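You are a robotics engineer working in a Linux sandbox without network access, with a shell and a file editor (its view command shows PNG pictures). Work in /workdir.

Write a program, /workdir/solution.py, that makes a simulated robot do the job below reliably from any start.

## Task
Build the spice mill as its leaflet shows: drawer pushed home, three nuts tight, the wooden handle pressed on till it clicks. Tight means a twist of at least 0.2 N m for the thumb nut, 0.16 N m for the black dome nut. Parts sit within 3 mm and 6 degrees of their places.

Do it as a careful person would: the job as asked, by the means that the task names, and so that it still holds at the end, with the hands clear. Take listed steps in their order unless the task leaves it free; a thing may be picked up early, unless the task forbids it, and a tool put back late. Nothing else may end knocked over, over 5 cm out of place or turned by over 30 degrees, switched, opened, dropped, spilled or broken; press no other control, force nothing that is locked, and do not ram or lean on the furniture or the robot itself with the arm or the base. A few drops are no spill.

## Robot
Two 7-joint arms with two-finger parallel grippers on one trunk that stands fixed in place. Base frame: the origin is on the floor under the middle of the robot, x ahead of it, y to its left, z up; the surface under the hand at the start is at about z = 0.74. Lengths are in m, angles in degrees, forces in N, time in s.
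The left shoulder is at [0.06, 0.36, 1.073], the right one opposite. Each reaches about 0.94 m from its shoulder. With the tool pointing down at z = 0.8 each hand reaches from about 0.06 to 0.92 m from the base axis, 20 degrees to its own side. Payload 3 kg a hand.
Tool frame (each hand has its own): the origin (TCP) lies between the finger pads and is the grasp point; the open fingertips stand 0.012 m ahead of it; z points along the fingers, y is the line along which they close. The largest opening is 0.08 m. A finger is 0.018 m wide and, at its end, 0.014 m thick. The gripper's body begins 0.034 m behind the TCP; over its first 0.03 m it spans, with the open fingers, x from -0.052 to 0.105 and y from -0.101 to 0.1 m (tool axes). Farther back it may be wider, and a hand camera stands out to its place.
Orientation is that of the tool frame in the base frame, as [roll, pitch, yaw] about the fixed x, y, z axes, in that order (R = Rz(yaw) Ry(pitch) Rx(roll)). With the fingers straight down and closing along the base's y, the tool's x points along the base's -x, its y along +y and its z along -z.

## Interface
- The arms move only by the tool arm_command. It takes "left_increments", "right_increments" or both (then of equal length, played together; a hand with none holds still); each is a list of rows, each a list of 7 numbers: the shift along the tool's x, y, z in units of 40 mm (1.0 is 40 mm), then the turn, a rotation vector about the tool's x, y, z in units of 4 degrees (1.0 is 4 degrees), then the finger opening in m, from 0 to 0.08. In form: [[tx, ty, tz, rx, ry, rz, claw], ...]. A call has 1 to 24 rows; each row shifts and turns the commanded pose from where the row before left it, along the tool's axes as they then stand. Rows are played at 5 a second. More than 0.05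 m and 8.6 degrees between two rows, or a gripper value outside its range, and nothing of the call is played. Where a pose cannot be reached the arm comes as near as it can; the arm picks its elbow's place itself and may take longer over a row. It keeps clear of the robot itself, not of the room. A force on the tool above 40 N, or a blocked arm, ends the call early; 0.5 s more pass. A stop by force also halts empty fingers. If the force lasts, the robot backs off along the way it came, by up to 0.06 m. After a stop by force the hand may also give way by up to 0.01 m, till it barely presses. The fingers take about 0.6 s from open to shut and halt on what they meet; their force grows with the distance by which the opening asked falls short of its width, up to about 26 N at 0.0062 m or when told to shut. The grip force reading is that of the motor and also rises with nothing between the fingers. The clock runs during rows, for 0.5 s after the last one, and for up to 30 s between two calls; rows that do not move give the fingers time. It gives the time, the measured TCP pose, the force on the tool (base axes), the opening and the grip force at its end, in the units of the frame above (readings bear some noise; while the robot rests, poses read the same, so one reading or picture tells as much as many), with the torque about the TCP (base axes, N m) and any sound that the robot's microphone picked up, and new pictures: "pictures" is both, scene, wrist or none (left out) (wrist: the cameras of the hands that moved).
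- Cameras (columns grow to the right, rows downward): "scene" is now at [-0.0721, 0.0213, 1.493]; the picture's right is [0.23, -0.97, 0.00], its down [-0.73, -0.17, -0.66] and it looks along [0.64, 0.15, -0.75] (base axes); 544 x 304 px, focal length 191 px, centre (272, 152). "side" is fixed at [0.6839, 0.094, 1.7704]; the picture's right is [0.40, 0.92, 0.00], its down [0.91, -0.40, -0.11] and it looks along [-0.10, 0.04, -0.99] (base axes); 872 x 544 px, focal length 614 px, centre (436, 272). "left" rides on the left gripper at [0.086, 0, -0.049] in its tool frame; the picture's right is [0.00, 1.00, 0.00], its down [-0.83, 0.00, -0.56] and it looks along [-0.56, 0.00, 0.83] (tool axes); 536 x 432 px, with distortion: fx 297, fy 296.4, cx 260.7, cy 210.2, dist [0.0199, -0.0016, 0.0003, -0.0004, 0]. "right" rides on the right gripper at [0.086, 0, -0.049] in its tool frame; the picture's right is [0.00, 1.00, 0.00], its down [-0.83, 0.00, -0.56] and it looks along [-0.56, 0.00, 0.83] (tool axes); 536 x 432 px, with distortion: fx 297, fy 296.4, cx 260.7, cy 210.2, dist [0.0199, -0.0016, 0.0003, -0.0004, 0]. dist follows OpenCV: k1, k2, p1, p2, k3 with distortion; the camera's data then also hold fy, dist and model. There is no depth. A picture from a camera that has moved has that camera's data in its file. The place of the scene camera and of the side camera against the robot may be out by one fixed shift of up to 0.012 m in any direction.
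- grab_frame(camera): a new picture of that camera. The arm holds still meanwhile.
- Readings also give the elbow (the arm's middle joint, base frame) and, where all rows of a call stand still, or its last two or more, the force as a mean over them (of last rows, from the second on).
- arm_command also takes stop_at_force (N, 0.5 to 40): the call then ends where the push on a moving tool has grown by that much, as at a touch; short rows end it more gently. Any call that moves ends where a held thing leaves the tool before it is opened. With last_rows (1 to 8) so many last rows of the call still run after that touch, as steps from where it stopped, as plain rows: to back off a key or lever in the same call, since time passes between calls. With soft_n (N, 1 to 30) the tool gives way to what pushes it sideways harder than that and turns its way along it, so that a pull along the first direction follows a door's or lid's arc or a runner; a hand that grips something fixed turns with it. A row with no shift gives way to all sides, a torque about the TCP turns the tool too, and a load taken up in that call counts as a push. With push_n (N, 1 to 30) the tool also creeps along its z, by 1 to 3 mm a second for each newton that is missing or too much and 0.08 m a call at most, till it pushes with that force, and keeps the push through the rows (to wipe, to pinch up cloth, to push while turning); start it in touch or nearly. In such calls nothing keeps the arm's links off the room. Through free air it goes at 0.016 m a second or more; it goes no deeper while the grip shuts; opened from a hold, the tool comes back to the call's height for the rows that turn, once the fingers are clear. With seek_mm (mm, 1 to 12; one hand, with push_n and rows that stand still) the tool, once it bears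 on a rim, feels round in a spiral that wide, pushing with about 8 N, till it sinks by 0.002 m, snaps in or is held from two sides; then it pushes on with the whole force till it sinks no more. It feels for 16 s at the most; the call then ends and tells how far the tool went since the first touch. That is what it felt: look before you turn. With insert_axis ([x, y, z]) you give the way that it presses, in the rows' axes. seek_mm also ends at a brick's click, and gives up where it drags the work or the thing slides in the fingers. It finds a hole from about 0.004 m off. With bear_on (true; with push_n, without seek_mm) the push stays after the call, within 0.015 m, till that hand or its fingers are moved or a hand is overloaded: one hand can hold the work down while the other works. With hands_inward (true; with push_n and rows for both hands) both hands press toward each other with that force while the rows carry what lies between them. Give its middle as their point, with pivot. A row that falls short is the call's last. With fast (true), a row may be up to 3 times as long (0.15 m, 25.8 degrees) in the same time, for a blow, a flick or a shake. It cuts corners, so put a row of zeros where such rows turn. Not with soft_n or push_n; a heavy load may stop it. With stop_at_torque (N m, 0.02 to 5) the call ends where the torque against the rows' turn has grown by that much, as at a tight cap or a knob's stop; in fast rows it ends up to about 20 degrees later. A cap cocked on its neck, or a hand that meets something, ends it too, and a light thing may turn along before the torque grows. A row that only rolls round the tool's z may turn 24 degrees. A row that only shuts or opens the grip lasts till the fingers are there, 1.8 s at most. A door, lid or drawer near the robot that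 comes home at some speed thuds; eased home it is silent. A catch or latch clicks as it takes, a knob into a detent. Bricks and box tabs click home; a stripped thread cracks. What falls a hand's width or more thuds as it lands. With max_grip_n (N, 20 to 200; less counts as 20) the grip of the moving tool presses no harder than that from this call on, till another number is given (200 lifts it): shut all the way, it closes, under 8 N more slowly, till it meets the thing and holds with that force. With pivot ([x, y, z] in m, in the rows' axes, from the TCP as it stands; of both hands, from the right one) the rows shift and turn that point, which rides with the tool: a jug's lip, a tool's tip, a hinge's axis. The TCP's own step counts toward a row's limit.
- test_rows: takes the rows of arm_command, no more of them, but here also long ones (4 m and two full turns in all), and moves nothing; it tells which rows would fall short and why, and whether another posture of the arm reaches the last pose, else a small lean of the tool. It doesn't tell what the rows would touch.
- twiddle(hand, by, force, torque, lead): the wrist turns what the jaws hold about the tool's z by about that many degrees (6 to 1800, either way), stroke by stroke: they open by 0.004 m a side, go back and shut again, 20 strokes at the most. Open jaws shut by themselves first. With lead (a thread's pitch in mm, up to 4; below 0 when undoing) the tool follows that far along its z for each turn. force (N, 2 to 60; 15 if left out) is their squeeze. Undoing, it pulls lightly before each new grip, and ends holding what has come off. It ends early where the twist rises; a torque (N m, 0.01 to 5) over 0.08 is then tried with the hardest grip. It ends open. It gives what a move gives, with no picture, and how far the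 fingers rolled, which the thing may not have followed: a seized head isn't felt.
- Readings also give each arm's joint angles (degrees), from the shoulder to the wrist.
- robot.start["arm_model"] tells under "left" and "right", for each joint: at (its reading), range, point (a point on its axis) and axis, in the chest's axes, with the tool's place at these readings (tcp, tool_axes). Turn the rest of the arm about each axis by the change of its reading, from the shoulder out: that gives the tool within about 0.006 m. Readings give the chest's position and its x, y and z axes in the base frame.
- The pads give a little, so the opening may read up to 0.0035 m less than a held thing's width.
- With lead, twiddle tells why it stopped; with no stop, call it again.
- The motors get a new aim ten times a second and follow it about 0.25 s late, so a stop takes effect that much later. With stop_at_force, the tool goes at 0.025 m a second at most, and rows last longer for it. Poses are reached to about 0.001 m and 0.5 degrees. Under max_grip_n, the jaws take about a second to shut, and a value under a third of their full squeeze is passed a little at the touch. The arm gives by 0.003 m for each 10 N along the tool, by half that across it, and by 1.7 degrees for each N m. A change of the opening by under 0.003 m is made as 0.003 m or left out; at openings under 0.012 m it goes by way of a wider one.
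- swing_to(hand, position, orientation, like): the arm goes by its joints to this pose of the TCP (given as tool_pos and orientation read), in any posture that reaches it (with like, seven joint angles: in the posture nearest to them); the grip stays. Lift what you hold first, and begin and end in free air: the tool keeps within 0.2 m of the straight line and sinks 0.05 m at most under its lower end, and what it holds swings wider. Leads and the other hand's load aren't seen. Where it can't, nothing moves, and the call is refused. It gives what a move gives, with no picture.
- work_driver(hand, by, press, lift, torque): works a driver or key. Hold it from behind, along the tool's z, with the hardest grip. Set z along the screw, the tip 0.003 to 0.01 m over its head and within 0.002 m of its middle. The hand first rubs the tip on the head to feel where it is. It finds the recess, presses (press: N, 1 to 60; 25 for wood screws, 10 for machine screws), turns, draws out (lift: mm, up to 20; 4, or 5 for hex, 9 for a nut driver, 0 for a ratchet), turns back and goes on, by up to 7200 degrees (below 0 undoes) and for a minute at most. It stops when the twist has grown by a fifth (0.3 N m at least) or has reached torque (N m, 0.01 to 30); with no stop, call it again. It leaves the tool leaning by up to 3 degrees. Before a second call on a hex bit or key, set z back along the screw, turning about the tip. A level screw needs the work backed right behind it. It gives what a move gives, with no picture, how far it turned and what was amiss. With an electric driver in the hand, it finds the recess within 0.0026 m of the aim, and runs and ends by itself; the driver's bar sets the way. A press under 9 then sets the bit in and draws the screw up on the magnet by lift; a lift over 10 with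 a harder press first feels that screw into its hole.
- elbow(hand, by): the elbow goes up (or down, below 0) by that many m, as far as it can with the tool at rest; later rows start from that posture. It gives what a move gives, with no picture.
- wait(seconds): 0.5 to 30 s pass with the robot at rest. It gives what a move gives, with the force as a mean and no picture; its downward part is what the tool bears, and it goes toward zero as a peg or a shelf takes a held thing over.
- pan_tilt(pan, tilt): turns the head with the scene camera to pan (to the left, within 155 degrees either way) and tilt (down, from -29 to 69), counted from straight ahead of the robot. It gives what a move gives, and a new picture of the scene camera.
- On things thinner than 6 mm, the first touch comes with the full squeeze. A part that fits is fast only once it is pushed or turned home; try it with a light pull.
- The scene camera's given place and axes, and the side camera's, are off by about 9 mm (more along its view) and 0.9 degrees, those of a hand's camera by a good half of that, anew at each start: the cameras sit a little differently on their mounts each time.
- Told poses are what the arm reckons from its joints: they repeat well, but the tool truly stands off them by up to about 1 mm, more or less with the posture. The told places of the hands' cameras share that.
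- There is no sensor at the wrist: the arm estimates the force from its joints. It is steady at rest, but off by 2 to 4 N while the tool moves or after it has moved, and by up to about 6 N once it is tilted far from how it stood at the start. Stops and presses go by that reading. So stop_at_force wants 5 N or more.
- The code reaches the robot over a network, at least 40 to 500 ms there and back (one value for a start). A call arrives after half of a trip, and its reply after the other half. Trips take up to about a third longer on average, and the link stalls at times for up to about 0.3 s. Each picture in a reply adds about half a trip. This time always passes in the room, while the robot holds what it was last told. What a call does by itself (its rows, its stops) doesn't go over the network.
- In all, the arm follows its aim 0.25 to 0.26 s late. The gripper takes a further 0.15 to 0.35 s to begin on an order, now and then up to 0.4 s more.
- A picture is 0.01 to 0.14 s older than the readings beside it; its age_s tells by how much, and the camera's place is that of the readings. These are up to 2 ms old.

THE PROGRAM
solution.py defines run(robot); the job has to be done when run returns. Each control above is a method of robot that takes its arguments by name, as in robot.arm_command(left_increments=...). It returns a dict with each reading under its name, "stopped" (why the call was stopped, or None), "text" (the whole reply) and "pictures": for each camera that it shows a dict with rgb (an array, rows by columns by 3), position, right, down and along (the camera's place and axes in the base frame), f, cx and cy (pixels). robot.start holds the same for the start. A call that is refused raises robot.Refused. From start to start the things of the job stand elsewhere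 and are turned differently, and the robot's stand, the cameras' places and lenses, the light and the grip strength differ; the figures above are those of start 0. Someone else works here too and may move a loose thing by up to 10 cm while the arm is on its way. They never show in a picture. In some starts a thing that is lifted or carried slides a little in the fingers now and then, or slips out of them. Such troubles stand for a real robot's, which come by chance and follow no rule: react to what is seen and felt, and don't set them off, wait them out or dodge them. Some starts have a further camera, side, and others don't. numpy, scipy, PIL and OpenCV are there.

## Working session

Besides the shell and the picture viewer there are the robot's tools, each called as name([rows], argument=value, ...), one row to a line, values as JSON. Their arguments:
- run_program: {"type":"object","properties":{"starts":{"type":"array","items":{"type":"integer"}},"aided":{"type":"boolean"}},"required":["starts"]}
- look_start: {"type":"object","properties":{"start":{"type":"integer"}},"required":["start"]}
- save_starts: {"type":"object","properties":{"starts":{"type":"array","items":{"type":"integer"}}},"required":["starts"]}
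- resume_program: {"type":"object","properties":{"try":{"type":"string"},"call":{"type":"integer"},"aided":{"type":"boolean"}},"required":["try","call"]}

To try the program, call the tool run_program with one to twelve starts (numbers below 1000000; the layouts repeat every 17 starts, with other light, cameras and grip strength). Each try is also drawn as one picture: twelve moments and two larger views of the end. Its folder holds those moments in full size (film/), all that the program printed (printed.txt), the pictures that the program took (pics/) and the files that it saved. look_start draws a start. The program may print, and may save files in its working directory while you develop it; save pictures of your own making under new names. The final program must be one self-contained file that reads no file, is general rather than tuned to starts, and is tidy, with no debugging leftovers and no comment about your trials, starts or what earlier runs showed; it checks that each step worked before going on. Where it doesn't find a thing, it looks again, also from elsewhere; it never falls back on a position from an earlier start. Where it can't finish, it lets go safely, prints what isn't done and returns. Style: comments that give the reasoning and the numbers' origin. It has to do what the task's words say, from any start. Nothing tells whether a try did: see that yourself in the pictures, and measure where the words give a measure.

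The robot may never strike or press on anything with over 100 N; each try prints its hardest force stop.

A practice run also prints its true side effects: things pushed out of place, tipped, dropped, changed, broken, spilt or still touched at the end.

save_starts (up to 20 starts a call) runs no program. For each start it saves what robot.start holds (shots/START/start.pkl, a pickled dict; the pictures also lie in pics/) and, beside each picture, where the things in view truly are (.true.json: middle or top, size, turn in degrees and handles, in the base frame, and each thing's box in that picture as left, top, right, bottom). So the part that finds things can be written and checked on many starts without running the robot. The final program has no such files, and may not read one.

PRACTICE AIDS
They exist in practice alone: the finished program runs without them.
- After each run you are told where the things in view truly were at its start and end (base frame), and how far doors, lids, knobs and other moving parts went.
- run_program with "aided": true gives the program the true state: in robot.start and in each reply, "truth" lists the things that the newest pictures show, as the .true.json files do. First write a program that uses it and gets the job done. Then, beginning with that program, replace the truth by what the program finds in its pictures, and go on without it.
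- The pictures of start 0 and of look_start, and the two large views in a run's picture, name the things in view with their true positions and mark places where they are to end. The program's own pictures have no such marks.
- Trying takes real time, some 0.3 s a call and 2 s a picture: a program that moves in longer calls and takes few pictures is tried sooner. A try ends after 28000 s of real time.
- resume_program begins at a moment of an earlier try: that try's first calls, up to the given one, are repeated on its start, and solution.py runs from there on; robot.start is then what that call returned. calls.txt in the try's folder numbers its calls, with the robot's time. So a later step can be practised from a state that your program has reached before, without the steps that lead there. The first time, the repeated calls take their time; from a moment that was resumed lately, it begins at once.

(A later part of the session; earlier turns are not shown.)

```bash
cd /workdir && cat src/e_view* src/e_wfit* src/e_xfind*
```

```text
# ---------------------------------------------------------------------------
# Pictures.
# ---------------------------------------------------------------------------

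def blur(picture, sigma):
    return cv2.GaussianBlur(picture, (0, 0), sigma)


def sample(picture, pixels, method=cv2.INTER_LINEAR):
    if not pixels.size:
        return np.zeros(pixels.shape[:-1] + picture.shape[2:])
    return cv2.remap(picture, pixels.astype(np.float32), None, method)


def warp(picture, homography, shape, method=cv2.INTER_LINEAR):
    return cv2.warpPerspective(picture, homography, shape[::-1], flags=method | cv2.WARP_INVERSE_MAP)


def likeness(colour, mean, spread):
    """From 0 to 1: how much a colour is that of a material rather than the table's."""
    own, table = (1 / (1 + (((colour - np.float32(m)) / np.float32(s)) ** 2).sum(-1) ** 2 / 25)
                  for m, s in ((mean, spread), BARE))
    return own * own / (own + table)


def doubled(normals):
    x, y = np.moveaxis(normals, -1, 0)
    return np.stack([x * x - y * y, 2 * x * y], -1)


CAMERA = mm(86, 0, -49) @ ry(-34.1) @ rz(90)   # in the tool's frame, as the task gives it
SURVEYED = (0.15, -0.6), (1.05, 0.75)   # corners of what the arms can reach and see


class Grid:
    """Square cells on the table, rows along x and columns along y."""

    def __init__(self, low, high, cell):
        self.low, self.cell = np.array(low, float), cell
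        self.shape = tuple(int(n) for n in np.ceil((np.array(high) - low) / cell))

    def index(self, points):
        cells = np.rint((points[..., :2] - self.low) / self.cell).astype(np.intp)
        return np.clip(cells[..., 0], 0, self.shape[0] - 1), np.clip(cells[..., 1], 0, self.shape[1] - 1)

    def points(self, rows, columns, z=TABLE):
        return np.stack(np.broadcast_arrays(self.low[0] + rows * self.cell, self.low[1] + columns * self.cell, z), -1)


class View:
    """A hand camera's picture, freed of distortion."""

    def __init__(self, picture, arm):
        axes = np.c_[picture["right"], picture["down"], picture["along"]]
        self.arm, self.told = arm, pose(picture["position"], Rotation.from_matrix(axes).as_matrix())
        # The told centre counts from the picture's corner, not from the first pixel's middle.
        self.lens = np.array([[picture["f"], 0, picture["cx"] - 0.5],
                              [0, picture.get("fy", picture["f"]), picture["cy"] - 0.5], [0, 0, 1]])
        rgb = np.asarray(picture["rgb"], np.float32)
        maps = cv2.initUndistortRectifyMap(self.lens, np.array(picture.get("dist", [0] * 5), float), None,
                                           self.lens, rgb.shape[1::-1], cv2.CV_32FC1)
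        self.rgb = np.maximum(cv2.remap(rgb, *maps, cv2.INTER_CUBIC, borderMode=cv2.BORDER_REPLICATE), 0)
        self.clear = cv2.remap(np.ones(rgb.shape[:2], np.uint8), *maps, cv2.INTER_NEAREST)
        for box in fingers(round(arm.opening / MM)).solids:
            corners = self.project(np.array(list(product(*zip(box.low, box.high)))), inv(CAMERA @ arm.mount))
            cv2.fillConvexPoly(self.clear, cv2.convexHull(np.rint(corners).astype(np.int32)), 0)
        self.clear = cv2.erode(self.clear, np.ones((7, 7)), borderValue=0)

    @property
    def pose(self):
        return self.told @ self.arm.mount

    @property
    def eye(self):
        return self.pose[:3, 3]

    @cached_property
    def log(self):
        """Logarithms of the brightness, of red to green and of blue to green."""
        r, g, b = np.log(cv2.split(blur(self.rgb, 0.7) + 4))
        return np.dstack([(r + g + b) / 3, r - g, b - g])

    @cached_property
    def colour(self):
        """The same against the table's, which takes out exposure, colour cast and shade."""
        colour = self.log - np.float32([0, *self.arm.cast])
        wood = norm(colour[..., 1:], axis=2) < 0.07
        colour[..., 0] -= np.median(colour[..., 0][wood] if wood.mean() > 0.02 else colour[..., 0])
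        # Shade is lit by the table, so it is the warmer the darker it is.
        return colour + colour[..., :1] * np.float32([0, 0.14, -0.17])

    @cached_property
    def bare(self):
        """Pixels that have about the table's colour, in light or shade.  Some planks are warmer; paper is cooler."""
        light, red, blue = cv2.split(blur(self.colour, 2))
        return self.clear & (light > -1.5) & (np.hypot(red - 0.012, 0.6 * blue + 0.015) < 0.075 + 0.05 * np.clip(-light, 0, 1))

    @cached_property
    def ridges(self):
        """Edges as vectors of twice their normal's angle, about 1 long for faint and strong ones alike."""
        r, g, b = cv2.split(self.rgb / np.exp(np.float32([self.arm.cast[0], 0, self.arm.cast[1]])))
        light, xx, yy, xy = blur((r + g + b) / 3, 0.9), 0, 0, 0
        # Grain and shadows change the brightness alone, so a change of colour counts for more.
        for channel, least in (light, 0.015), (blur(r - g, 1.3), 0.003), (blur(b - g, 1.3), 0.005):
            dx, dy = (cv2.Sobel(channel, -1, a, 1 - a, scale=1 / 8) for a in (1, 0))
            noise = 2 * np.median(dx * dx + dy * dy) + (least * light) ** 2
            xx, yy, xy = xx + dx * dx / noise, yy + dy * dy / noise, xy + dx * dy / noise
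        return np.dstack([xx - yy, 2 * xy]) / (1.5 * blur(xx + yy, 2) + 3)[..., None]

    @cached_property
    def pattern(self):
        """Light and dark at half size, with the same contrast wherever there is any."""
        light = blur(self.log[..., 0], 1.5)[::2, ::2]
        light -= blur(light, 4)
        return light / np.sqrt(blur(light ** 2, 4) + 0.02 ** 2) * self.clear[::2, ::2]

    def shows(self, points):
        return sample(self.clear, self.project(points)[None], cv2.INTER_NEAREST)[0] > 0

    def project(self, points, into=None):
        p = apply(inv(self.pose) if into is None else into, points) @ self.lens.T
        return p[..., :2] / np.maximum(p[..., 2:], 1e-3)

    def plane(self, grid, z):
        """The homography from a grid's columns and rows at a height to the pixels."""
        return self.lens @ inv(self.pose)[:3] @ [[0, grid.cell, grid.low[0]], [grid.cell, 0, grid.low[1]], [0, 0, z], [0, 0, 1]]

    def from_above(self, picture, grid, z=TABLE, method=cv2.INTER_LINEAR):
        """The picture as it falls on a level plane."""
        return warp(picture, self.plane(grid, z), grid.shape, method)


def calibrate(arm, views):
    """Finds how the camera sits on the hand: only then does the table's grain coincide in all views."""
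    arm.cast = np.median([view.log[..., 1:] for view in views], (0, 1, 2))
    for cell, sigma in (6, 5), (4, 2.5), (2, 1), (2, 0.7):
        grid = Grid(*SURVEYED, cell * MM)
        light = [view.colour[..., 0] for view in views]
        grain = [np.tanh((blur(each, sigma) - blur(each, 3 * sigma)) / 0.15) for each in light]
        seen = np.array([view.from_above(cv2.erode(view.bare, np.ones((9, 9))), grid) for view in views], "f")
        seen *= seen.sum(0) > 1

        def misfit(mount):
            arm.mount = mount
            maps = np.array([view.from_above(each, grid) for view, each in zip(views, grain)])
            return seen * (maps - (seen * maps).sum(0) / np.maximum(seen.sum(0), 1))

        for _ in range(4):
            mount, steps = arm.mount, np.diag([0.5, 0.5, 0.5, 1.5, 1.5, 1.5]) * sigma * MM
            error = misfit(mount)
            # Patches that disagree are things of the table's colour standing on it.
            unrest = blur((error ** 2).sum(0), 3) / (blur(seen.sum(0), 3) + 1e-6)
            weight = (seen / (1 + (unrest / np.median(unrest[seen.any(0)])) ** 2))[seen > 0]
            slopes = np.array([(misfit(mount @ twist(d)) - misfit(mount @ twist(-d)))[seen > 0] / 2 for d in steps])
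            change = np.linalg.solve(slopes * weight @ slopes.T + 1e-6 * np.eye(6), -slopes * weight @ error[seen > 0])
            arm.mount = mount @ twist(change @ steps)
# ---------------------------------------------------------------------------
# Measuring: a thing's pose is changed until its edges lie on the pictures'.
# ---------------------------------------------------------------------------

def hidden(points, eye, things):
    """Which of the points the things hide from the eye."""
    covered = np.zeros(len(points), bool)
    for thing in things:
        p, e = np.split(apply(inv(thing.pose), np.vstack([points, eye])), [-1])
        way = unit(e - p) + 1e-9
        a, b = (thing.shape.low - p) / way, (thing.shape.high - p) / way
        enter, leave = np.maximum(np.minimum(a, b).max(1), 0.8 * MM), np.maximum(a, b).min(1)
        k = (enter < leave) & ~covered
        if k.any():
            depth = enter[k, None] + (leave - enter)[k, None] * np.linspace(0, 1, 32) ** 1.5
            covered[k] = (thing.shape.distance(p[k, None] + depth[..., None] * way[k, None], 0.1 * MM) < -0.03 * MM).any(1)
    return covered


def edges_toward(thing, eye):
    """The thing's sharp edges and the rims of its curved faces: points, and steps along them."""
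    curved = thing.shape.curved
    sight = unit(apply(inv(thing.pose), eye[None]) - curved[:, :3])
    along = np.cross(sight, curved[:, 3:])
    rim = np.abs((sight * curved[:, 3:]).sum(1)) < np.radians(3) * norm(along, axis=1)
    rows = np.vstack([thing.shape.edges, np.c_[curved[rim, :3], unit(along[rim])]])
    return np.c_[apply(thing.pose, rows[:, :3]), rows[:, 3:] @ thing.pose[:3, :3].T * thing.shape.step]


def skin_toward(thing, eye):
    """Points of the faces that are turned to the eye, and their colours' numbers."""
    skin = thing.shape.skin
    points = apply(thing.pose, skin[:, :3])
    facing = (unit(eye - points) * (skin[:, 3:6] @ thing.pose[:3, :3].T)).sum(1) > 0.4
    facing &= skin[:, 6] < len(COLOURS)
    return points[facing], skin[facing, 6].astype(int)


class Outline:
    """The edges of some things that a view should show."""

    def __init__(self, things, view, others):
        rows = np.vstack([edges_toward(thing, view.eye) for thing in things])
        rows = rows[view.shows(rows[:, :3])]
        rows = rows[~hidden(rows[:, :3], view.eye, [*things, *others])]
        along = view.project(rows[:, :3] + rows[:, 3:]) - view.project(rows[:, :3])
        self.view, self.points, self.normals = view, rows[:, :3], unit(along[:, ::-1] * [1, -1])
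        self.weights = np.minimum(norm(along, axis=1), 4)   # the pixels that each point stands for

    def strength(self, pixels, k=slice(None)):
        return (sample(self.view.ridges, pixels, cv2.INTER_CUBIC) * doubled(self.normals[k])).sum(-1)

    def support(self, changes):
        """The length of edge in the picture that each change of pose would explain."""
        every = 1 + len(self.points) // 150
        k = slice(None, None, every)
        return every * np.clip(self.strength(self.view.project(apply(changes, self.points[k])), k), 0, 1) @ self.weights[k]

    def offsets(self, pixels, reach):
        """How far along each normal the picture's edge lies, and how clear it is."""
        steps = np.arange(-reach, reach + 0.1, 0.25)[:, None]
        strength = self.strength(pixels + steps[..., None] * self.normals)
        best = np.argmax(strength * np.exp(-0.5 * (steps / reach) ** 2), 0)
        peak = np.take_along_axis(strength, best[None], 0)[0]
        return steps[best, 0], np.clip(peak - 0.15, 0, 0.7) * (np.abs(steps[best, 0]) < reach)


SCATTER = np.vstack([np.zeros(6), np.random.default_rng(0).normal(size=(299, 6))])


def fit(things, views, doubt, others=(), frame=None):
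    """Moves the things as one onto their edges.  `doubt` is how far off they may be along and
    about the axes, in mm and degrees: those of `frame`, or else level ones through their middle."""
    frame = shift(*things[0].middle) if frame is None else frame
    scale = np.r_[np.multiply(doubt[:3], MM), np.radians(doubt[3:])]
    poses, x = [thing.pose for thing in things], np.zeros(6)

    def change(x):
        return frame @ twist(x * scale) @ inv(frame)

    def outlines():
        for thing, T in zip(things, poses):
            thing.pose = change(x) @ T
        return [each for each in (Outline(things, view, others) for view in views) if len(each.points)], inv(change(x))

    seen, undo = outlines()
    if not seen:
        return
    length = sum(each.weights.sum() for each in seen)
    for breadth in 1, 0.4, 0.15:
        trials = x + breadth * SCATTER
        merit = sum(each.support(change(trials) @ undo) for each in seen) / length - 0.004 * (trials ** 2).sum(1)
        x = trials[np.argmax(merit)]
    seen, undo = outlines()
    for reach in 3, 2.5, 2, 1.5, 1.5:
        normal, pull = np.eye(6), -x
        nudged = change(x + np.vstack([np.zeros(6), 0.01 * np.eye(6)])) @ undo
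        for each in seen:
            pixels = each.view.project(apply(nudged, each.points))
            slopes = ((pixels[1:] - pixels[0]) * each.normals).sum(-1) / 0.01
            offset, clarity = each.offsets(pixels[0], reach)
            # About ten pixels of an edge make one measurement that is good to a pixel.
            weight = each.weights * clarity / 5 / (1 + (2 * offset / reach) ** 2)
            normal, pull = normal + slopes * weight @ slopes.T, pull + slopes * weight @ offset
        x = x + np.linalg.solve(normal, pull)
    for thing, T in zip(things, poses):
        thing.pose = change(x) @ T
    first = things[0]
    if tilt_of(first.pose) < 8 and first.middle[2] - first.shape.middle[2] < TABLE + 2.5 * MM and len(things) == 1:
        # What is all but flat on the table is flat.
        first.pose = shift(*first.middle[:2], TABLE) @ rz(yaw_of(first.pose)) @ shift(*-first.shape.middle[:2])


CONVINCING = 0.2   # parts score 0.3 to 0.8; knots, shadows and print stay under this


def evidence(thing, views, others=(), trust=0.0):
    """From 0 to 1: how well the views bear out the thing's edges and each of its colours.  Shade
    falsifies colours from close by, so for a thing that is expected some of that is taken on trust."""
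    edge, length, alike, count = 0, 0, np.zeros(len(COLOURS)), np.zeros(len(COLOURS))
    for view in views:
        outline = Outline([thing], view, others)
        edge, length = edge + outline.support(np.eye(4)[None])[0], length + outline.weights.sum()
        points, colours = skin_toward(thing, view.eye)
        seen = view.shows(points) & ~hidden(points, view.eye, [thing, *others])
        means, spreads = np.array(list(COLOURS.values()))[colours[seen]].swapaxes(0, 1)
        np.add.at(alike, colours[seen], likeness(sample(view.colour, view.project(points[seen])[None])[0], means, spreads))
        np.add.at(count, colours[seen], 1)
    weight = np.minimum(count, 20 * len(views))   # a small knob tells as much as a long wall
    return edge / (length + 30) * (trust + (1 - trust) * weight @ (alike / np.maximum(count, 1)) / (weight.sum() + 1))


def openness(case, views):
    """Votes that the case's +x is its open end.  The opening shows the grey floor between walnut
    walls; the closed end is as red in the middle as at its sides."""
    wall = np.array(list(product([72], (-38, -10, 10, 38), (18, 24, 30)))) * MM
    votes = 0
    for view, end in product(views, (1, -1)):
        points = apply(case.pose, wall * [end, 1, 1])
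        facing = end * unit(view.eye - points.mean(0)) @ case.pose[:3, 0]
        if facing > 0.25 and view.shows(points).all():
            red = np.median(sample(blur(view.colour, 1), view.project(points)[None])[0, :, 1].reshape(4, 3), 1)
            votes += end * facing * np.sign(red[[0, 3]].mean() - red[1:3].mean() - 0.2)
    return votes
# ---------------------------------------------------------------------------
# Finding.  The views are laid over each other on level planes; a thing's edges
# and colours coincide only on the plane at their own height.
# ---------------------------------------------------------------------------

def remembered(method):
    """Keeps a method's results for as long as its object lives."""
    @wraps(method)
    def recall(self, *key):
        memory = vars(self).setdefault(method.__name__ + "_memory", {})
        if key not in memory:
            memory[key] = method(self, *key)
        return memory[key]
    return recall


def some(rows, number):
    return np.random.default_rng(0).permutation(rows)[:number]


def disc(radius):
    return (np.hypot(*np.ogrid[-int(radius):int(radius) + 1, -int(radius):int(radius) + 1]) <= radius).astype(np.uint8)


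def heights(things, grid):
    """How far the things rise above the table in each cell."""
    top = np.zeros(grid.shape, np.float32)
    for thing in things:
        points = apply(thing.pose, thing.shape.dust)
        np.maximum.at(top, grid.index(points), (points[:, 2] - TABLE).astype(np.float32))
    return top


def overlap(a, b, depth=2 * MM):
    """Whether two things cannot both be where they are thought to be."""
    if norm(a.middle - b.middle) > a.shape.radius + b.shape.radius:
        return False
    small, large = sorted((a, b), key=lambda thing: thing.shape.radius)
    points = apply(inv(large.pose) @ small.pose, small.shape.skin[:, :3])
    return (large.shape.distance(points, MM) < -depth).mean() > 0.05


def nearest_views(views, thing, number=5):
    views = [view for view in views if view.shows(thing.middle[None])[0]]
    return sorted(views, key=lambda view: norm(view.eye - thing.middle))[:number]


def template(kind, rest):
    """What shows of a part from above: its edges, its colours, a ring of table round it, and a narrow halo at half its height."""
    thing, eye = Thing(kind, rest), np.array([0, 0, 5.0])
    edges, (skin, colours) = edges_toward(thing, eye), skin_toward(thing, eye)
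    edges = edges[(np.abs(unit(edges[:, 3:])[:, 2]) < 0.5) & ~hidden(edges[:, :3], eye, [thing])]
    skin = np.c_[skin, colours][~hidden(skin, eye, [thing])]
    ring = np.mgrid[-0.1:0.1:4 * MM, -0.1:0.1:4 * MM, :1].reshape(3, -1).T
    gap = norm(ring[:, None, :2] - apply(rest, kind.shape.skin[:, :3])[:, :2], axis=2).min(1)
    return (some(edges, 80), np.vstack([some(skin[skin[:, 3] == n], 24) for n in set(colours)]),
            some(ring[(gap > 7 * MM) & (gap < 16 * MM)], 32), some(ring[(gap > 5 * MM) & (gap < 9 * MM)], 32) + [0, 0, thing.middle[2]])


class Finder:
    LEVEL, WAYS, RIM = 4 * MM, 8, 56   # between planes; edge directions; cells round the grid

    def __init__(self, views, low, high):
        self.views, self.grid = views, Grid(low, high, 2 * MM)
        self.bare = self.total([view.bare for view in views], 0) > 0.25 * self.count(0)

    @remembered
    def marks(self, view, feature):
        """Where a view shows a material, or an edge whose normal has a certain direction on the table."""
        if feature in COLOURS:
            marks = likeness(view.colour, *COLOURS[feature])
        else:
            angle = 2 * np.radians(yaw_of(view.pose) - feature * 180 / self.WAYS)
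            marks = np.clip(view.ridges @ np.float32([np.cos(angle), np.sin(angle)]), 0, 1)
        return (255 * marks * view.clear).astype(np.uint8)

    def total(self, pictures, level):
        return sum(view.from_above(picture, self.grid, TABLE + level * self.LEVEL).astype(np.float32)
                   for view, picture in zip(self.views, pictures))

    @remembered
    def count(self, level):
        return self.total([view.clear for view in self.views], level) + 0.5

    @remembered
    def layer(self, level, feature):
        mean = self.total([self.marks(view, feature) for view in self.views], level) / self.count(level)
        return np.pad(mean.astype(np.uint16), self.RIM)

    def agreement(self, points, features, layer):
        """For each cell, the mean of the features at these points round it."""
        rows, columns = self.grid.shape
        total = np.zeros(self.grid.shape, np.uint16)
        cells = np.rint(points / [self.grid.cell, self.grid.cell, self.LEVEL]).astype(int) + [self.RIM, self.RIM, 0]
        for (i, j, level), feature in zip(cells, features):
            total += layer(level, feature)[i:i + rows, j:j + columns]
        return total.astype(np.float32) / (255 * len(points))

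    def guesses(self, kind, rest, covered):
        """The likeliest poses of a part in one way of lying, each with its merit and the bareness round it."""
        edges, skin, ring, halo = template(kind, rest)
        bare = np.pad(255 * np.uint16(self.bare | cv2.dilate(covered, disc(7))), self.RIM)
        period = 360 if 1 < tilt_of(rest) < 179 else kind.period or 1
        best, best_yaw, best_alone = np.zeros((3, *self.grid.shape), np.float32)
        for yaw in np.arange(0, period, np.degrees(4 * MM / kind.shape.radius)):
            T, ways = rz(yaw), np.degrees(np.arctan2(edges[:, 4], edges[:, 3])) + yaw + 90
            # What looks like a part on the leaflet, the wall or another thing has no bare table
            # round it, and its colour goes on beyond its outline.
            alone = np.clip(3 * self.agreement(apply(T, ring), ring, lambda *_: bare) - 1.25, 0.1, 1)
            alone *= np.clip(1.5 - 2.3 * self.agreement(apply(T, halo), [kind.shape.matt[0].colour] * len(halo), self.layer), 0.1, 1)
            merit = (alone * self.agreement(apply(T, edges[:, :3]), np.rint(ways * self.WAYS / 180) % self.WAYS, self.layer)
                     * self.agreement(apply(T, skin[:, :3]), [list(COLOURS)[int(n)] for n in skin[:, 3]], self.layer))
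            better = merit > best
            best[better], best_yaw[better], best_alone[better] = merit[better], yaw, alone[better]
        best[cv2.dilate(covered, disc(2)) > 0] = 0
        for _ in range(16):
            i, j = np.unravel_index(np.argmax(best), best.shape)
            yield best[i, j], best_alone[i, j], Thing(kind, shift(*self.grid.points(i, j)) @ rz(best_yaw[i, j]) @ rest)
            cv2.circle(best, (int(j), int(i)), 6, 0, -1)

    def find(self, kind, taken):
        """The candidate that the views bear out best and that is none of the things taken, or None."""
        covered = np.uint8(heights(taken, self.grid) > 0)
        guesses = sorted((guess for rest in kind.rests for guess in self.guesses(kind, rest, covered)), key=lambda g: -g[0])
        guesses = [(alone * evidence(thing, nearest_views(self.views, thing, 3), taken), alone, thing)
                   for merit, alone, thing in guesses[:24]
                   if merit > 0.4 * guesses[0][0] and not any(overlap(thing, other, 4 * MM) for other in taken)]
        best, found = kind.least, None
        for _, alone, thing in sorted(guesses, key=lambda guess: -guess[0])[:3 + len(kind.rests)]:
            views = nearest_views(self.views, thing)
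            fit([thing], views, kind.doubt, taken)
            merit = alone * evidence(thing, views, taken)
            if merit > best and not any(overlap(thing, other) for other in taken):
                best, found = merit, thing
        return found
```

```bash
cd /workdir && cat src/f_arm* src/g_room*
```

```text
# ---------------------------------------------------------------------------
# The arms.  Link lengths and joint ranges are those of robot.start["arm_model"].
# ---------------------------------------------------------------------------

UPPER_ARM = np.array([0.0825, 0, 0.316])
FOREARM = np.array([-0.0825, 0, 0.384])
WRIST, HAND = 0.088, 0.207
JOINT_RANGE = np.array([[-164, 164], [-99, 99], [-164, 164], [6, 174], [-164, 164], [-33, 179], [-209, 119]])

# Balls (x, y, z, radius in mm) that cover the links, by the frame they ride on.
BALLS = {
    0: [(0, 0, 130, 65), (0, 0, 210, 65)],
    1: [(-82, 0, -60, 65), (0, -55, 0, 62), (0, 55, 0, 62)],
    2: [(-82, 0, 90, 62), (-82, 0, 170, 62)],
    3: [(0, 55, -160, 48), (0, 85, -110, 35), (0, 90, -60, 38), (0, 80, 0, 55)],
    4: [(0, 0, 0, 58), (-88, 0, -25, 55), (-88, 0, 25, 52)],
    5: [(0, 0, -135, 50), (0, -58, -120, 36), (0, 58, -120, 36)],
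}
HAND_BALLS = np.array([(0, -55, -65, 55), (0, 55, -65, 55), (80, 0, -50, 35), (0, 0, -10, 35)]) * MM
COMPASS = unit(np.array([d for d in product((-1, 0, 1), (-1, 0, 1), (-1, 0)) if any(d)]))

# The gripper, from the task's figures and the hand cameras' view of the fingers.
PALM = Shape([Box((-28, 28), (-102, 102), (-100, -34)), Box((-52, -28), (-22, 22), (-100, -55)),
              Box((28, 68), (-12, 12), (-62, -34)), Box((68, 107), (-18, 18), (-72, -32))], step=6)
PALM_POINTS = np.vstack([PALM.skin[:, :3], PALM.edges[::2, :3]])
FINGER = [((-9, 9), (0, 14), (-6, 12)), ((-10, 10), (7, 21), (-15, -6)),
          ((-10, 10), (12, 27), (-24, -15)), ((-10, 10), (18, 33), (-34, -24))]


@lru_cache(None)
def fingers(opening):
    """The shape of both fingers at an opening in whole mm."""
    return Shape([Box(x, sorted(side * (opening / 2 + np.array(y))), z)
                  for x, y, z in FINGER for side in (-1, 1)], step=5)


def finger_points(opening):
    return fingers(round(opening / MM)).edges[:, :3]


def placed(balls, frame):
    centres = apply(frame, balls[:, :3])
    return np.concatenate([centres, np.broadcast_to(balls[:, 3:], centres[..., :1].shape)], -1)


class Arm:
    def __init__(self, robot, side):
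        self.robot, self.side, self.reading = robot, side, robot.start
        self.outward = 1 if side == "left" else -1
        # The left arm counts its odd joints the other way round.
        self.signs = np.where(np.arange(7) % 2, 1, -self.outward)
        self.tool, self.claw = self.read_tool, self.opening
        self.shoulder = np.zeros(3)
        self.shoulder = self.tool[:3, 3] - self.frames(self.joints)[-1][:3, 3]
        self.park = shift(0.3, 0.36 * self.outward, 1.15) @ DOWN
        self.park_joints = min(self.postures(self.park), key=self.strain)
        self.mount, self.cast = np.eye(4), None   # the camera's true place against its told one, and its colour cast
        self.cameras = []                         # its told places against the tool's
        self.load = self.grasp = None             # the thing held, and how
        self.exit = None                          # the opening and the pose by which to leave a tight place
        self.heard = False

    @property
    def read_tool(self):
        rotation = Rotation.from_euler("xyz", self.reading[self.side + "_orientation"], degrees=True)
        return pose(self.reading[self.side + "_tool_pos"], rotation.as_matrix())

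    @property
    def joints(self):
        return np.array(self.reading[self.side + "_joint angles"])

    @property
    def opening(self):
        return self.reading[self.side + "_gripper_width"]

    def frames(self, joints):
        """Upper arm, elbow before and after its joint, wrist likewise, and tool."""
        q = joints * self.signs
        frames = [shift(*self.shoulder) @ rz(q[..., 0]) @ ry(q[..., 1])]
        frames.append(frames[-1] @ rz(q[..., 2]) @ shift(*UPPER_ARM))
        frames.append(frames[-1] @ ry(q[..., 3]))
        frames.append(frames[-1] @ shift(*FOREARM) @ rz(q[..., 4]))
        frames.append(frames[-1] @ ry(q[..., 5]))
        frames.append(frames[-1] @ shift(-WRIST) @ rz(q[..., 6]) @ shift(z=HAND))
        return frames

    def balls(self, joints):
        frames = self.frames(joints)
        return np.concatenate([placed(np.array(balls) * MM, frames[k]) for k, balls in BALLS.items()], -2)

    def bulk(self, joints):
        return np.concatenate([self.balls(joints), placed(HAND_BALLS, self.frames(joints)[-1])], -2)

    def postures(self, tool):
        """All postures that reach a pose, in closed form for each angle of the last joint."""
        q7 = np.arange(*JOINT_RANGE[6], 2.0) * self.signs[6]
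        wrist = tool @ shift(z=-HAND) @ rz(-q7) @ shift(WRIST)
        reach = np.einsum("nji,nj->ni", wrist[:, :3, :3], wrist[:, :3, 3] - self.shoulder)
        a, b = norm(UPPER_ARM), norm(FOREARM)
        with np.errstate(invalid="ignore"):
            q4 = np.degrees(np.arccos(((reach ** 2).sum(1) - a * a - b * b) / (2 * a * b))
                            + np.arctan2(*UPPER_ARM[::2]) - np.arctan2(*FOREARM[::2]))
            along = (ry(-q4)[:, :3, :3] @ UPPER_ARM + FOREARM)[:, 2]
            half = np.degrees(np.arccos(along / np.hypot(reach[:, 0], reach[:, 2])))
        found = []
        for bend, flip in product((1, -1), repeat=2):
            q6 = np.degrees(np.arctan2(-reach[:, 0], reach[:, 2])) + bend * half
            x, y, _ = np.einsum("nij,nj->in", ry(q6)[:, :3, :3], reach)
            q5 = 180 - np.degrees(np.arctan2(y, x))
            R = wrist @ ry(-q6) @ rz(-q5) @ ry(-q4)
            q123 = np.degrees([np.arctan2(flip * R[:, 1, 2], flip * R[:, 0, 2]),
                               flip * np.arccos(np.clip(R[:, 2, 2], -1, 1)),
                               np.arctan2(flip * R[:, 2, 1], -flip * R[:, 2, 0])])
            found.append(np.c_[q123.T, q4, q5, q6, q7] * self.signs)
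        middle = JOINT_RANGE.mean(1)
        q = middle + wrap(np.vstack(found) - middle)
        # Rows need some play at each joint; at 26 degrees the elbow is straight.
        return q[(self.play(q) > 6).all(1) & (q[:, 3] > 42)]

    def follow(self, joints, tool):
        """For each of these postures the nearest that reaches the pose; NaN where none is near."""
        postures = np.vstack([self.postures(tool), np.full(7, 1e3)])
        nearest = postures[norm(joints[..., None, :] - postures, axis=-1).argmin(-1)]
        return np.where(np.abs(nearest - joints).max(-1, keepdims=True) < 60, nearest, np.nan)

    @staticmethod
    def play(joints):
        return np.minimum(joints - JOINT_RANGE[:, 0], JOINT_RANGE[:, 1] - joints)

    def strain(self, joints):
        """Small for an upright elbow that is well bent, and joints far from their ends."""
        ease = ((joints[..., [0, 2, 4]] / [90, 45, 140]) ** 2).sum(-1)
        cramp = (np.maximum(0, 1 - self.play(joints) / 25) ** 2).sum(-1)
        return ease + 2 * cramp + np.maximum(0, (70 - joints[..., 3]) / 20) ** 2

    def call(self, control, **arguments):
        try:
            self.reading = getattr(self.robot, control)(**arguments)
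        except self.robot.Refused as refusal:
            raise Trouble(f"the {self.side} arm refused: {refusal}") from None
        self.tool = self.read_tool
        self.heard |= any(word in str(self.reading.get("heard")) for word in ("snap", "click"))
        if self.load and self.opening < self.grasp.width / 2:
            name, self.load = self.load.name, None
            raise Trouble(f"the {name} slipped out of the fingers")
        return self.reading["stopped"]

    def swing(self, joints, tool):
        angles = Rotation.from_matrix(tool[:3, :3]).as_euler("xyz", degrees=True)
        if self.call("swing_to", hand=self.side, position=tool[:3, 3].tolist(), orientation=angles.tolist(), like=joints.tolist()):
            raise Trouble(f"the {self.side} arm's swing ended early: {self.reading['stopped']}")

    def rows(self, poses, **options):
        """Plays the steps from pose to pose; returns why they stopped, if they did."""
        steps = [inv(a) @ b for a, b in zip(poses, poses[1:])]
        rows = [[*(s[:3, 3] / 0.04).tolist(), *(np.degrees(rotvec(s)) / 4).tolist(), self.claw] for s in steps]
        for first in range(0, len(rows), 24):
            if self.call("arm_command", **{self.side + "_increments": rows[first:first + 24]}, **options):
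                return self.reading["stopped"]
        if apart(self.tool, poses[-1]) < 1.5 * MM:   # steps are truer than the reading, which is noisy
            self.tool = poses[-1]
        return None

    def line(self, goal, step=12 * MM, **options):
        return self.rows([self.tool, *steps_to(self.tool, goal, step), goal], **options)

    def move(self, goal, step=12 * MM):
        """A straight move through free air."""
        if self.line(goal, step) or apart(self.tool, goal) > 8 * MM:
            raise Trouble(f"the {self.side} arm fell short of its aim: {self.reading['stopped']}")

    def feel(self, goal, step=2 * MM, force=6):
        """A slow move that ends at a touch; returns how far short of the goal it ended."""
        self.line(goal, step, stop_at_force=force)
        return apart(self.tool, goal)

    def grip(self, opening):
        if abs(opening - self.claw) > MM or abs(opening - self.opening) > 3 * MM:
            self.claw = float(np.clip(opening, 0, 0.08))
            self.rows([self.tool] * 2)
        return self.opening

    def leave(self):
        """Backs out of a tight place, letting go of all but a load."""
        if self.exit:
            (opening, goal), self.exit = self.exit, None
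            if not self.load:
                self.grip(opening)
            self.move(goal)

    def look(self):
        """A picture.  The camera's told place is steadier than the tool's, so it gives the tool's too."""
        view = View(self.robot.grab_frame(camera=self.side)["pictures"][self.side], self)
        offset = inv(self.read_tool @ CAMERA) @ view.told
        self.cameras.append(np.r_[offset[:3, 3], rotvec(offset)])
        self.tool = view.told @ inv(CAMERA @ twist(np.mean(self.cameras, 0)))
        return view
# ---------------------------------------------------------------------------
# The room, as a map of heights above the table.
# ---------------------------------------------------------------------------

GRID = Grid(*SURVEYED, 2 * MM)
CEILING = 0.27   # nothing on the table is taller; the hands start above this


def depths(view, views):
    """For each pixel the depth at which its pattern matches that of two or more neighbouring views, else 0."""
    near = sorted(views, key=lambda other: apart(other.pose, view.pose) + 0.3 * norm(other.pose[:3, 2] - view.pose[:3, 2]))[1:6]
    best, found, half = np.ones_like(view.pattern), np.zeros_like(view.pattern), np.diag([0.5, 0.5, 1])
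    for nearness in np.linspace(1 / 0.16, 1 / 0.6, 80):
        total = 0
        for other in near:
            T = inv(other.pose) @ view.pose
            homography = half @ other.lens @ (T[:3, :3] + np.outer(T[:3, 3], [0, 0, nearness])) @ inv(half @ view.lens)
            total = total + warp(other.pattern, homography, best.shape)
        match = blur(total * view.pattern, 5)
        found[match > best], best = 1 / nearness, np.maximum(match, best)
    return cv2.resize(cv2.erode(found, disc(4)), view.clear.shape[::-1], interpolation=cv2.INTER_NEAREST)


def scenery(views, things):
    """Where the table is, and the heights of all that is no part of the kit.
    The air is free wherever a camera saw through it, to the bare table or to a matched pattern."""
    known = cv2.dilate(np.uint8(heights(things, GRID) > 0), disc(10))
    bare, seen = (sum(view.from_above(getattr(view, mask), GRID).astype(int) for view in views) for mask in ("bare", "clear"))
    # Patches of the table's colour on other things are small, and so are knots and the gaps between planks.
    table = np.uint8(bare > 0.5 * seen) | known
    for change, radius in (cv2.MORPH_OPEN, 4), (cv2.MORPH_CLOSE, 6), (cv2.MORPH_OPEN, 12):
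        table = cv2.morphologyEx(table, change, disc(radius))
    labels = cv2.connectedComponents(table)[1]
    table = np.uint8(labels == np.bincount(labels[labels > 0]).argmax())
    top, points = np.full(GRID.shape, CEILING, np.float32), GRID.points(*np.indices(GRID.shape))
    for view in views:
        on_table = warp(table, inv(view.plane(GRID, TABLE)), view.clear.shape)
        free = depths(view, views) - 6 * MM if (view.clear > on_table).mean() > 0.2 else np.zeros(on_table.shape, "f")
        free = np.where(on_table, np.float32(cv2.erode(view.bare, disc(2))), free * view.clear)
        depth = np.float32((points - view.eye) @ view.pose[:3, 2])
        for z in np.arange(0, CEILING, 0.01):
            limit = view.from_above(free, GRID, TABLE + z, cv2.INTER_NEAREST)
            top[(limit > np.abs(depth + z * view.pose[2, 2])) & (top > z)] = z
    top[(table > 0) & (top < 0.05)] = 0
    top = cv2.dilate(top * (1 - known), disc(1)) * (1 - known)
    top[:int(np.median(table.argmax(0))) + 12] = 0   # between the robot and the table
    top[:, table.sum(0) < 0.1 / GRID.cell] = 2       # beside the table there may be a wall
    return table > 0, top


class Way:
    """How an arm gets to work: it swings to `hover`, arriving in the posture `joints`, and goes on straight to `tool`."""

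    def __init__(self, arm, joints, hover, tool, opening, cost):
        self.arm, self.joints, self.hover, self.tool, self.opening, self.cost = arm, joints, hover, tool, opening, cost


def cheapest(ways):
    return min(filter(None, ways), key=lambda way: way.cost, default=None)


class Relief:
    """Tests of what stays clear of the room and of the other arm.  Margins are in mm."""

    def __init__(self, top, arms, luck):
        top[0, np.abs(GRID.points(0, np.arange(GRID.shape[1]))[:, 1]) < 0.2] = 0.4   # the trunk
        self.top, self.luck = top, luck
        self.rivals = {arm: other.bulk(other.park_joints) for arm, other in (arms, arms[::-1])}

    @remembered
    def grown(self, margin):
        return cv2.dilate(self.top, disc(margin * MM / GRID.cell + 0.5))

    def clears(self, points, beside, above):
        return (points[..., 2] - TABLE - above * MM > self.grown(beside)[GRID.index(points)]).all(-1)

    def clears_arm(self, arm, joints, hand=True, margin=20):
        balls = arm.balls(np.nan_to_num(joints))
        skin = (balls[..., None, :3] + balls[..., None, 3:] * COMPASS).reshape(len(joints), -1, 3)
        own, rival = (arm.bulk(np.nan_to_num(joints)) if hand else balls)[:, :, None], self.rivals[arm]
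        gap = norm(own[..., :3] - rival[:, :3], axis=-1) - own[..., 3] - rival[:, 3]
        return np.isfinite(joints).all(1) & self.clears(skin, margin, margin / 2) & (gap > 0.75 * margin * MM).all((1, 2))

    def tightness(self, poses, opening):
        """A cost for how close the hand comes to things along the poses."""
        path = np.array([poses[0]] + [between(a, b, share) for a, b in zip(poses, poses[1:]) for share in (0.33, 0.67, 1)])
        tips, palm = (apply(path, points).reshape(-1, 3) for points in (finger_points(opening), PALM_POINTS))
        if not (self.clears(tips, 2, 0.3) and self.clears(palm, 4, 2.5)):
            return np.inf
        return np.dot([1.5, 1.5, 0.5], [not self.clears(*test) for test in ((tips, 6, 0.3), (palm, 10, 3), (palm, 20, 3))])

    def way(self, arm, poses, opening, cost=0.0, tool=None, hand=True):
        """The easiest way for an arm along the poses, or None.  It works at the last one, or else at `tool`."""
        cost += self.tightness(poses, opening)
        joints = arm.postures(poses[0]) if cost < np.inf else []
        if not len(joints):
            return None
        far = ((joints - arm.joints) ** 2).sum(1) / 250 ** 2
        best = np.argsort(arm.strain(joints) + far)[:24]
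        track = joints = joints[best]
        strain = np.zeros(len(joints))
        for T in poses:
            track = arm.follow(track, T)
            strain = np.where(self.clears_arm(arm, track, hand), np.maximum(strain, arm.strain(track)), np.inf)
            if strain.min() == np.inf:
                return None
        k = np.argmin(strain + far[best])
        return Way(arm, joints[k], poses[0], poses[-1] if tool is None else tool, opening, cost + strain[k] + far[best][k] + self.luck())

    def swings(self, arm, a, b, body, wary):
        """Whether the swing between two postures is clear.  Unless wary, it may leave a place tighter than the margins."""
        path = np.linspace(a, b, 50)
        if not (self.clears_arm(arm, path) if wary else self.clears_arm(arm, path[8:], margin=2)).all():
            return False
        tools = arm.frames(path)[-1]
        at = tools[:, :3, 3]
        # swing_to refuses to stray by 0.2 m from the straight line or to sink by 0.05 m.
        return (norm(at - np.linspace(at[0], at[-1], 50), axis=1).max() < 0.17 and at[:, 2].min() > at[[0, -1], 2].min() - 0.04
                and self.clears(apply(tools, body), *((14, 12) if wary else (3, 3))).all())

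    def route(self, arm, joints, goal, body):
        """The lowest clear way to a posture: a pose to rise to, and the postures to swing through.
        Where no single swing is clear, a tree of swings is grown through random postures on the way."""
        starts, ends, dice = [(arm.joints, arm.tool)], [(joints, goal)], np.random.default_rng(0)
        for stops, z in product((starts, ends), (0.025, 0.025, 0.03, 0.04, 0.05, 0.06)):
            q, T = stops[-1]
            stops.append((arm.follow(q, shift(z=z) @ T), shift(z=z) @ T))
        ends[1:] = [(q, T) for q, T in ends[1:] if self.swings(arm, joints, q, body, False)]
        for wary in True, False:
            for (a, start), (b, end) in sorted(product(starts, ends), key=lambda pair: pair[0][1][2, 3] + pair[1][1][2, 3]):
                if self.swings(arm, a, b, body, wary):
                    return start, [(b, end), (joints, goal)]
            tree = [(start, [(a, start)]) for a, start in starts if np.isfinite(a).all()]
            for breadth in np.linspace(0, 40, 400):
                q = arm.joints + dice.uniform(0.1, 0.9) * (joints - arm.joints) + dice.normal(0, breadth, 7)
                T = arm.frames(q)[-1]
                if arm.play(q).min() < 6 or q[3] < 42 or T[2, 2] > -0.3 or not self.swings(arm, q, q, body, True):
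                    continue
                for start, stops in sorted(tree, key=lambda branch: norm(branch[1][-1][0] - q) + 60 * len(branch[1]))[:12]:
                    if self.swings(arm, stops[-1][0], q, body, wary):
                        for b, end in ends:
                            if self.swings(arm, b, q, body, wary):
                                return start, [*stops[1:], (q, T), (b, end), (joints, goal)]
                        tree.append((start, [*stops, (q, T)]))
                        break
        raise Trouble(f"the {arm.side} arm finds no clear way")
```

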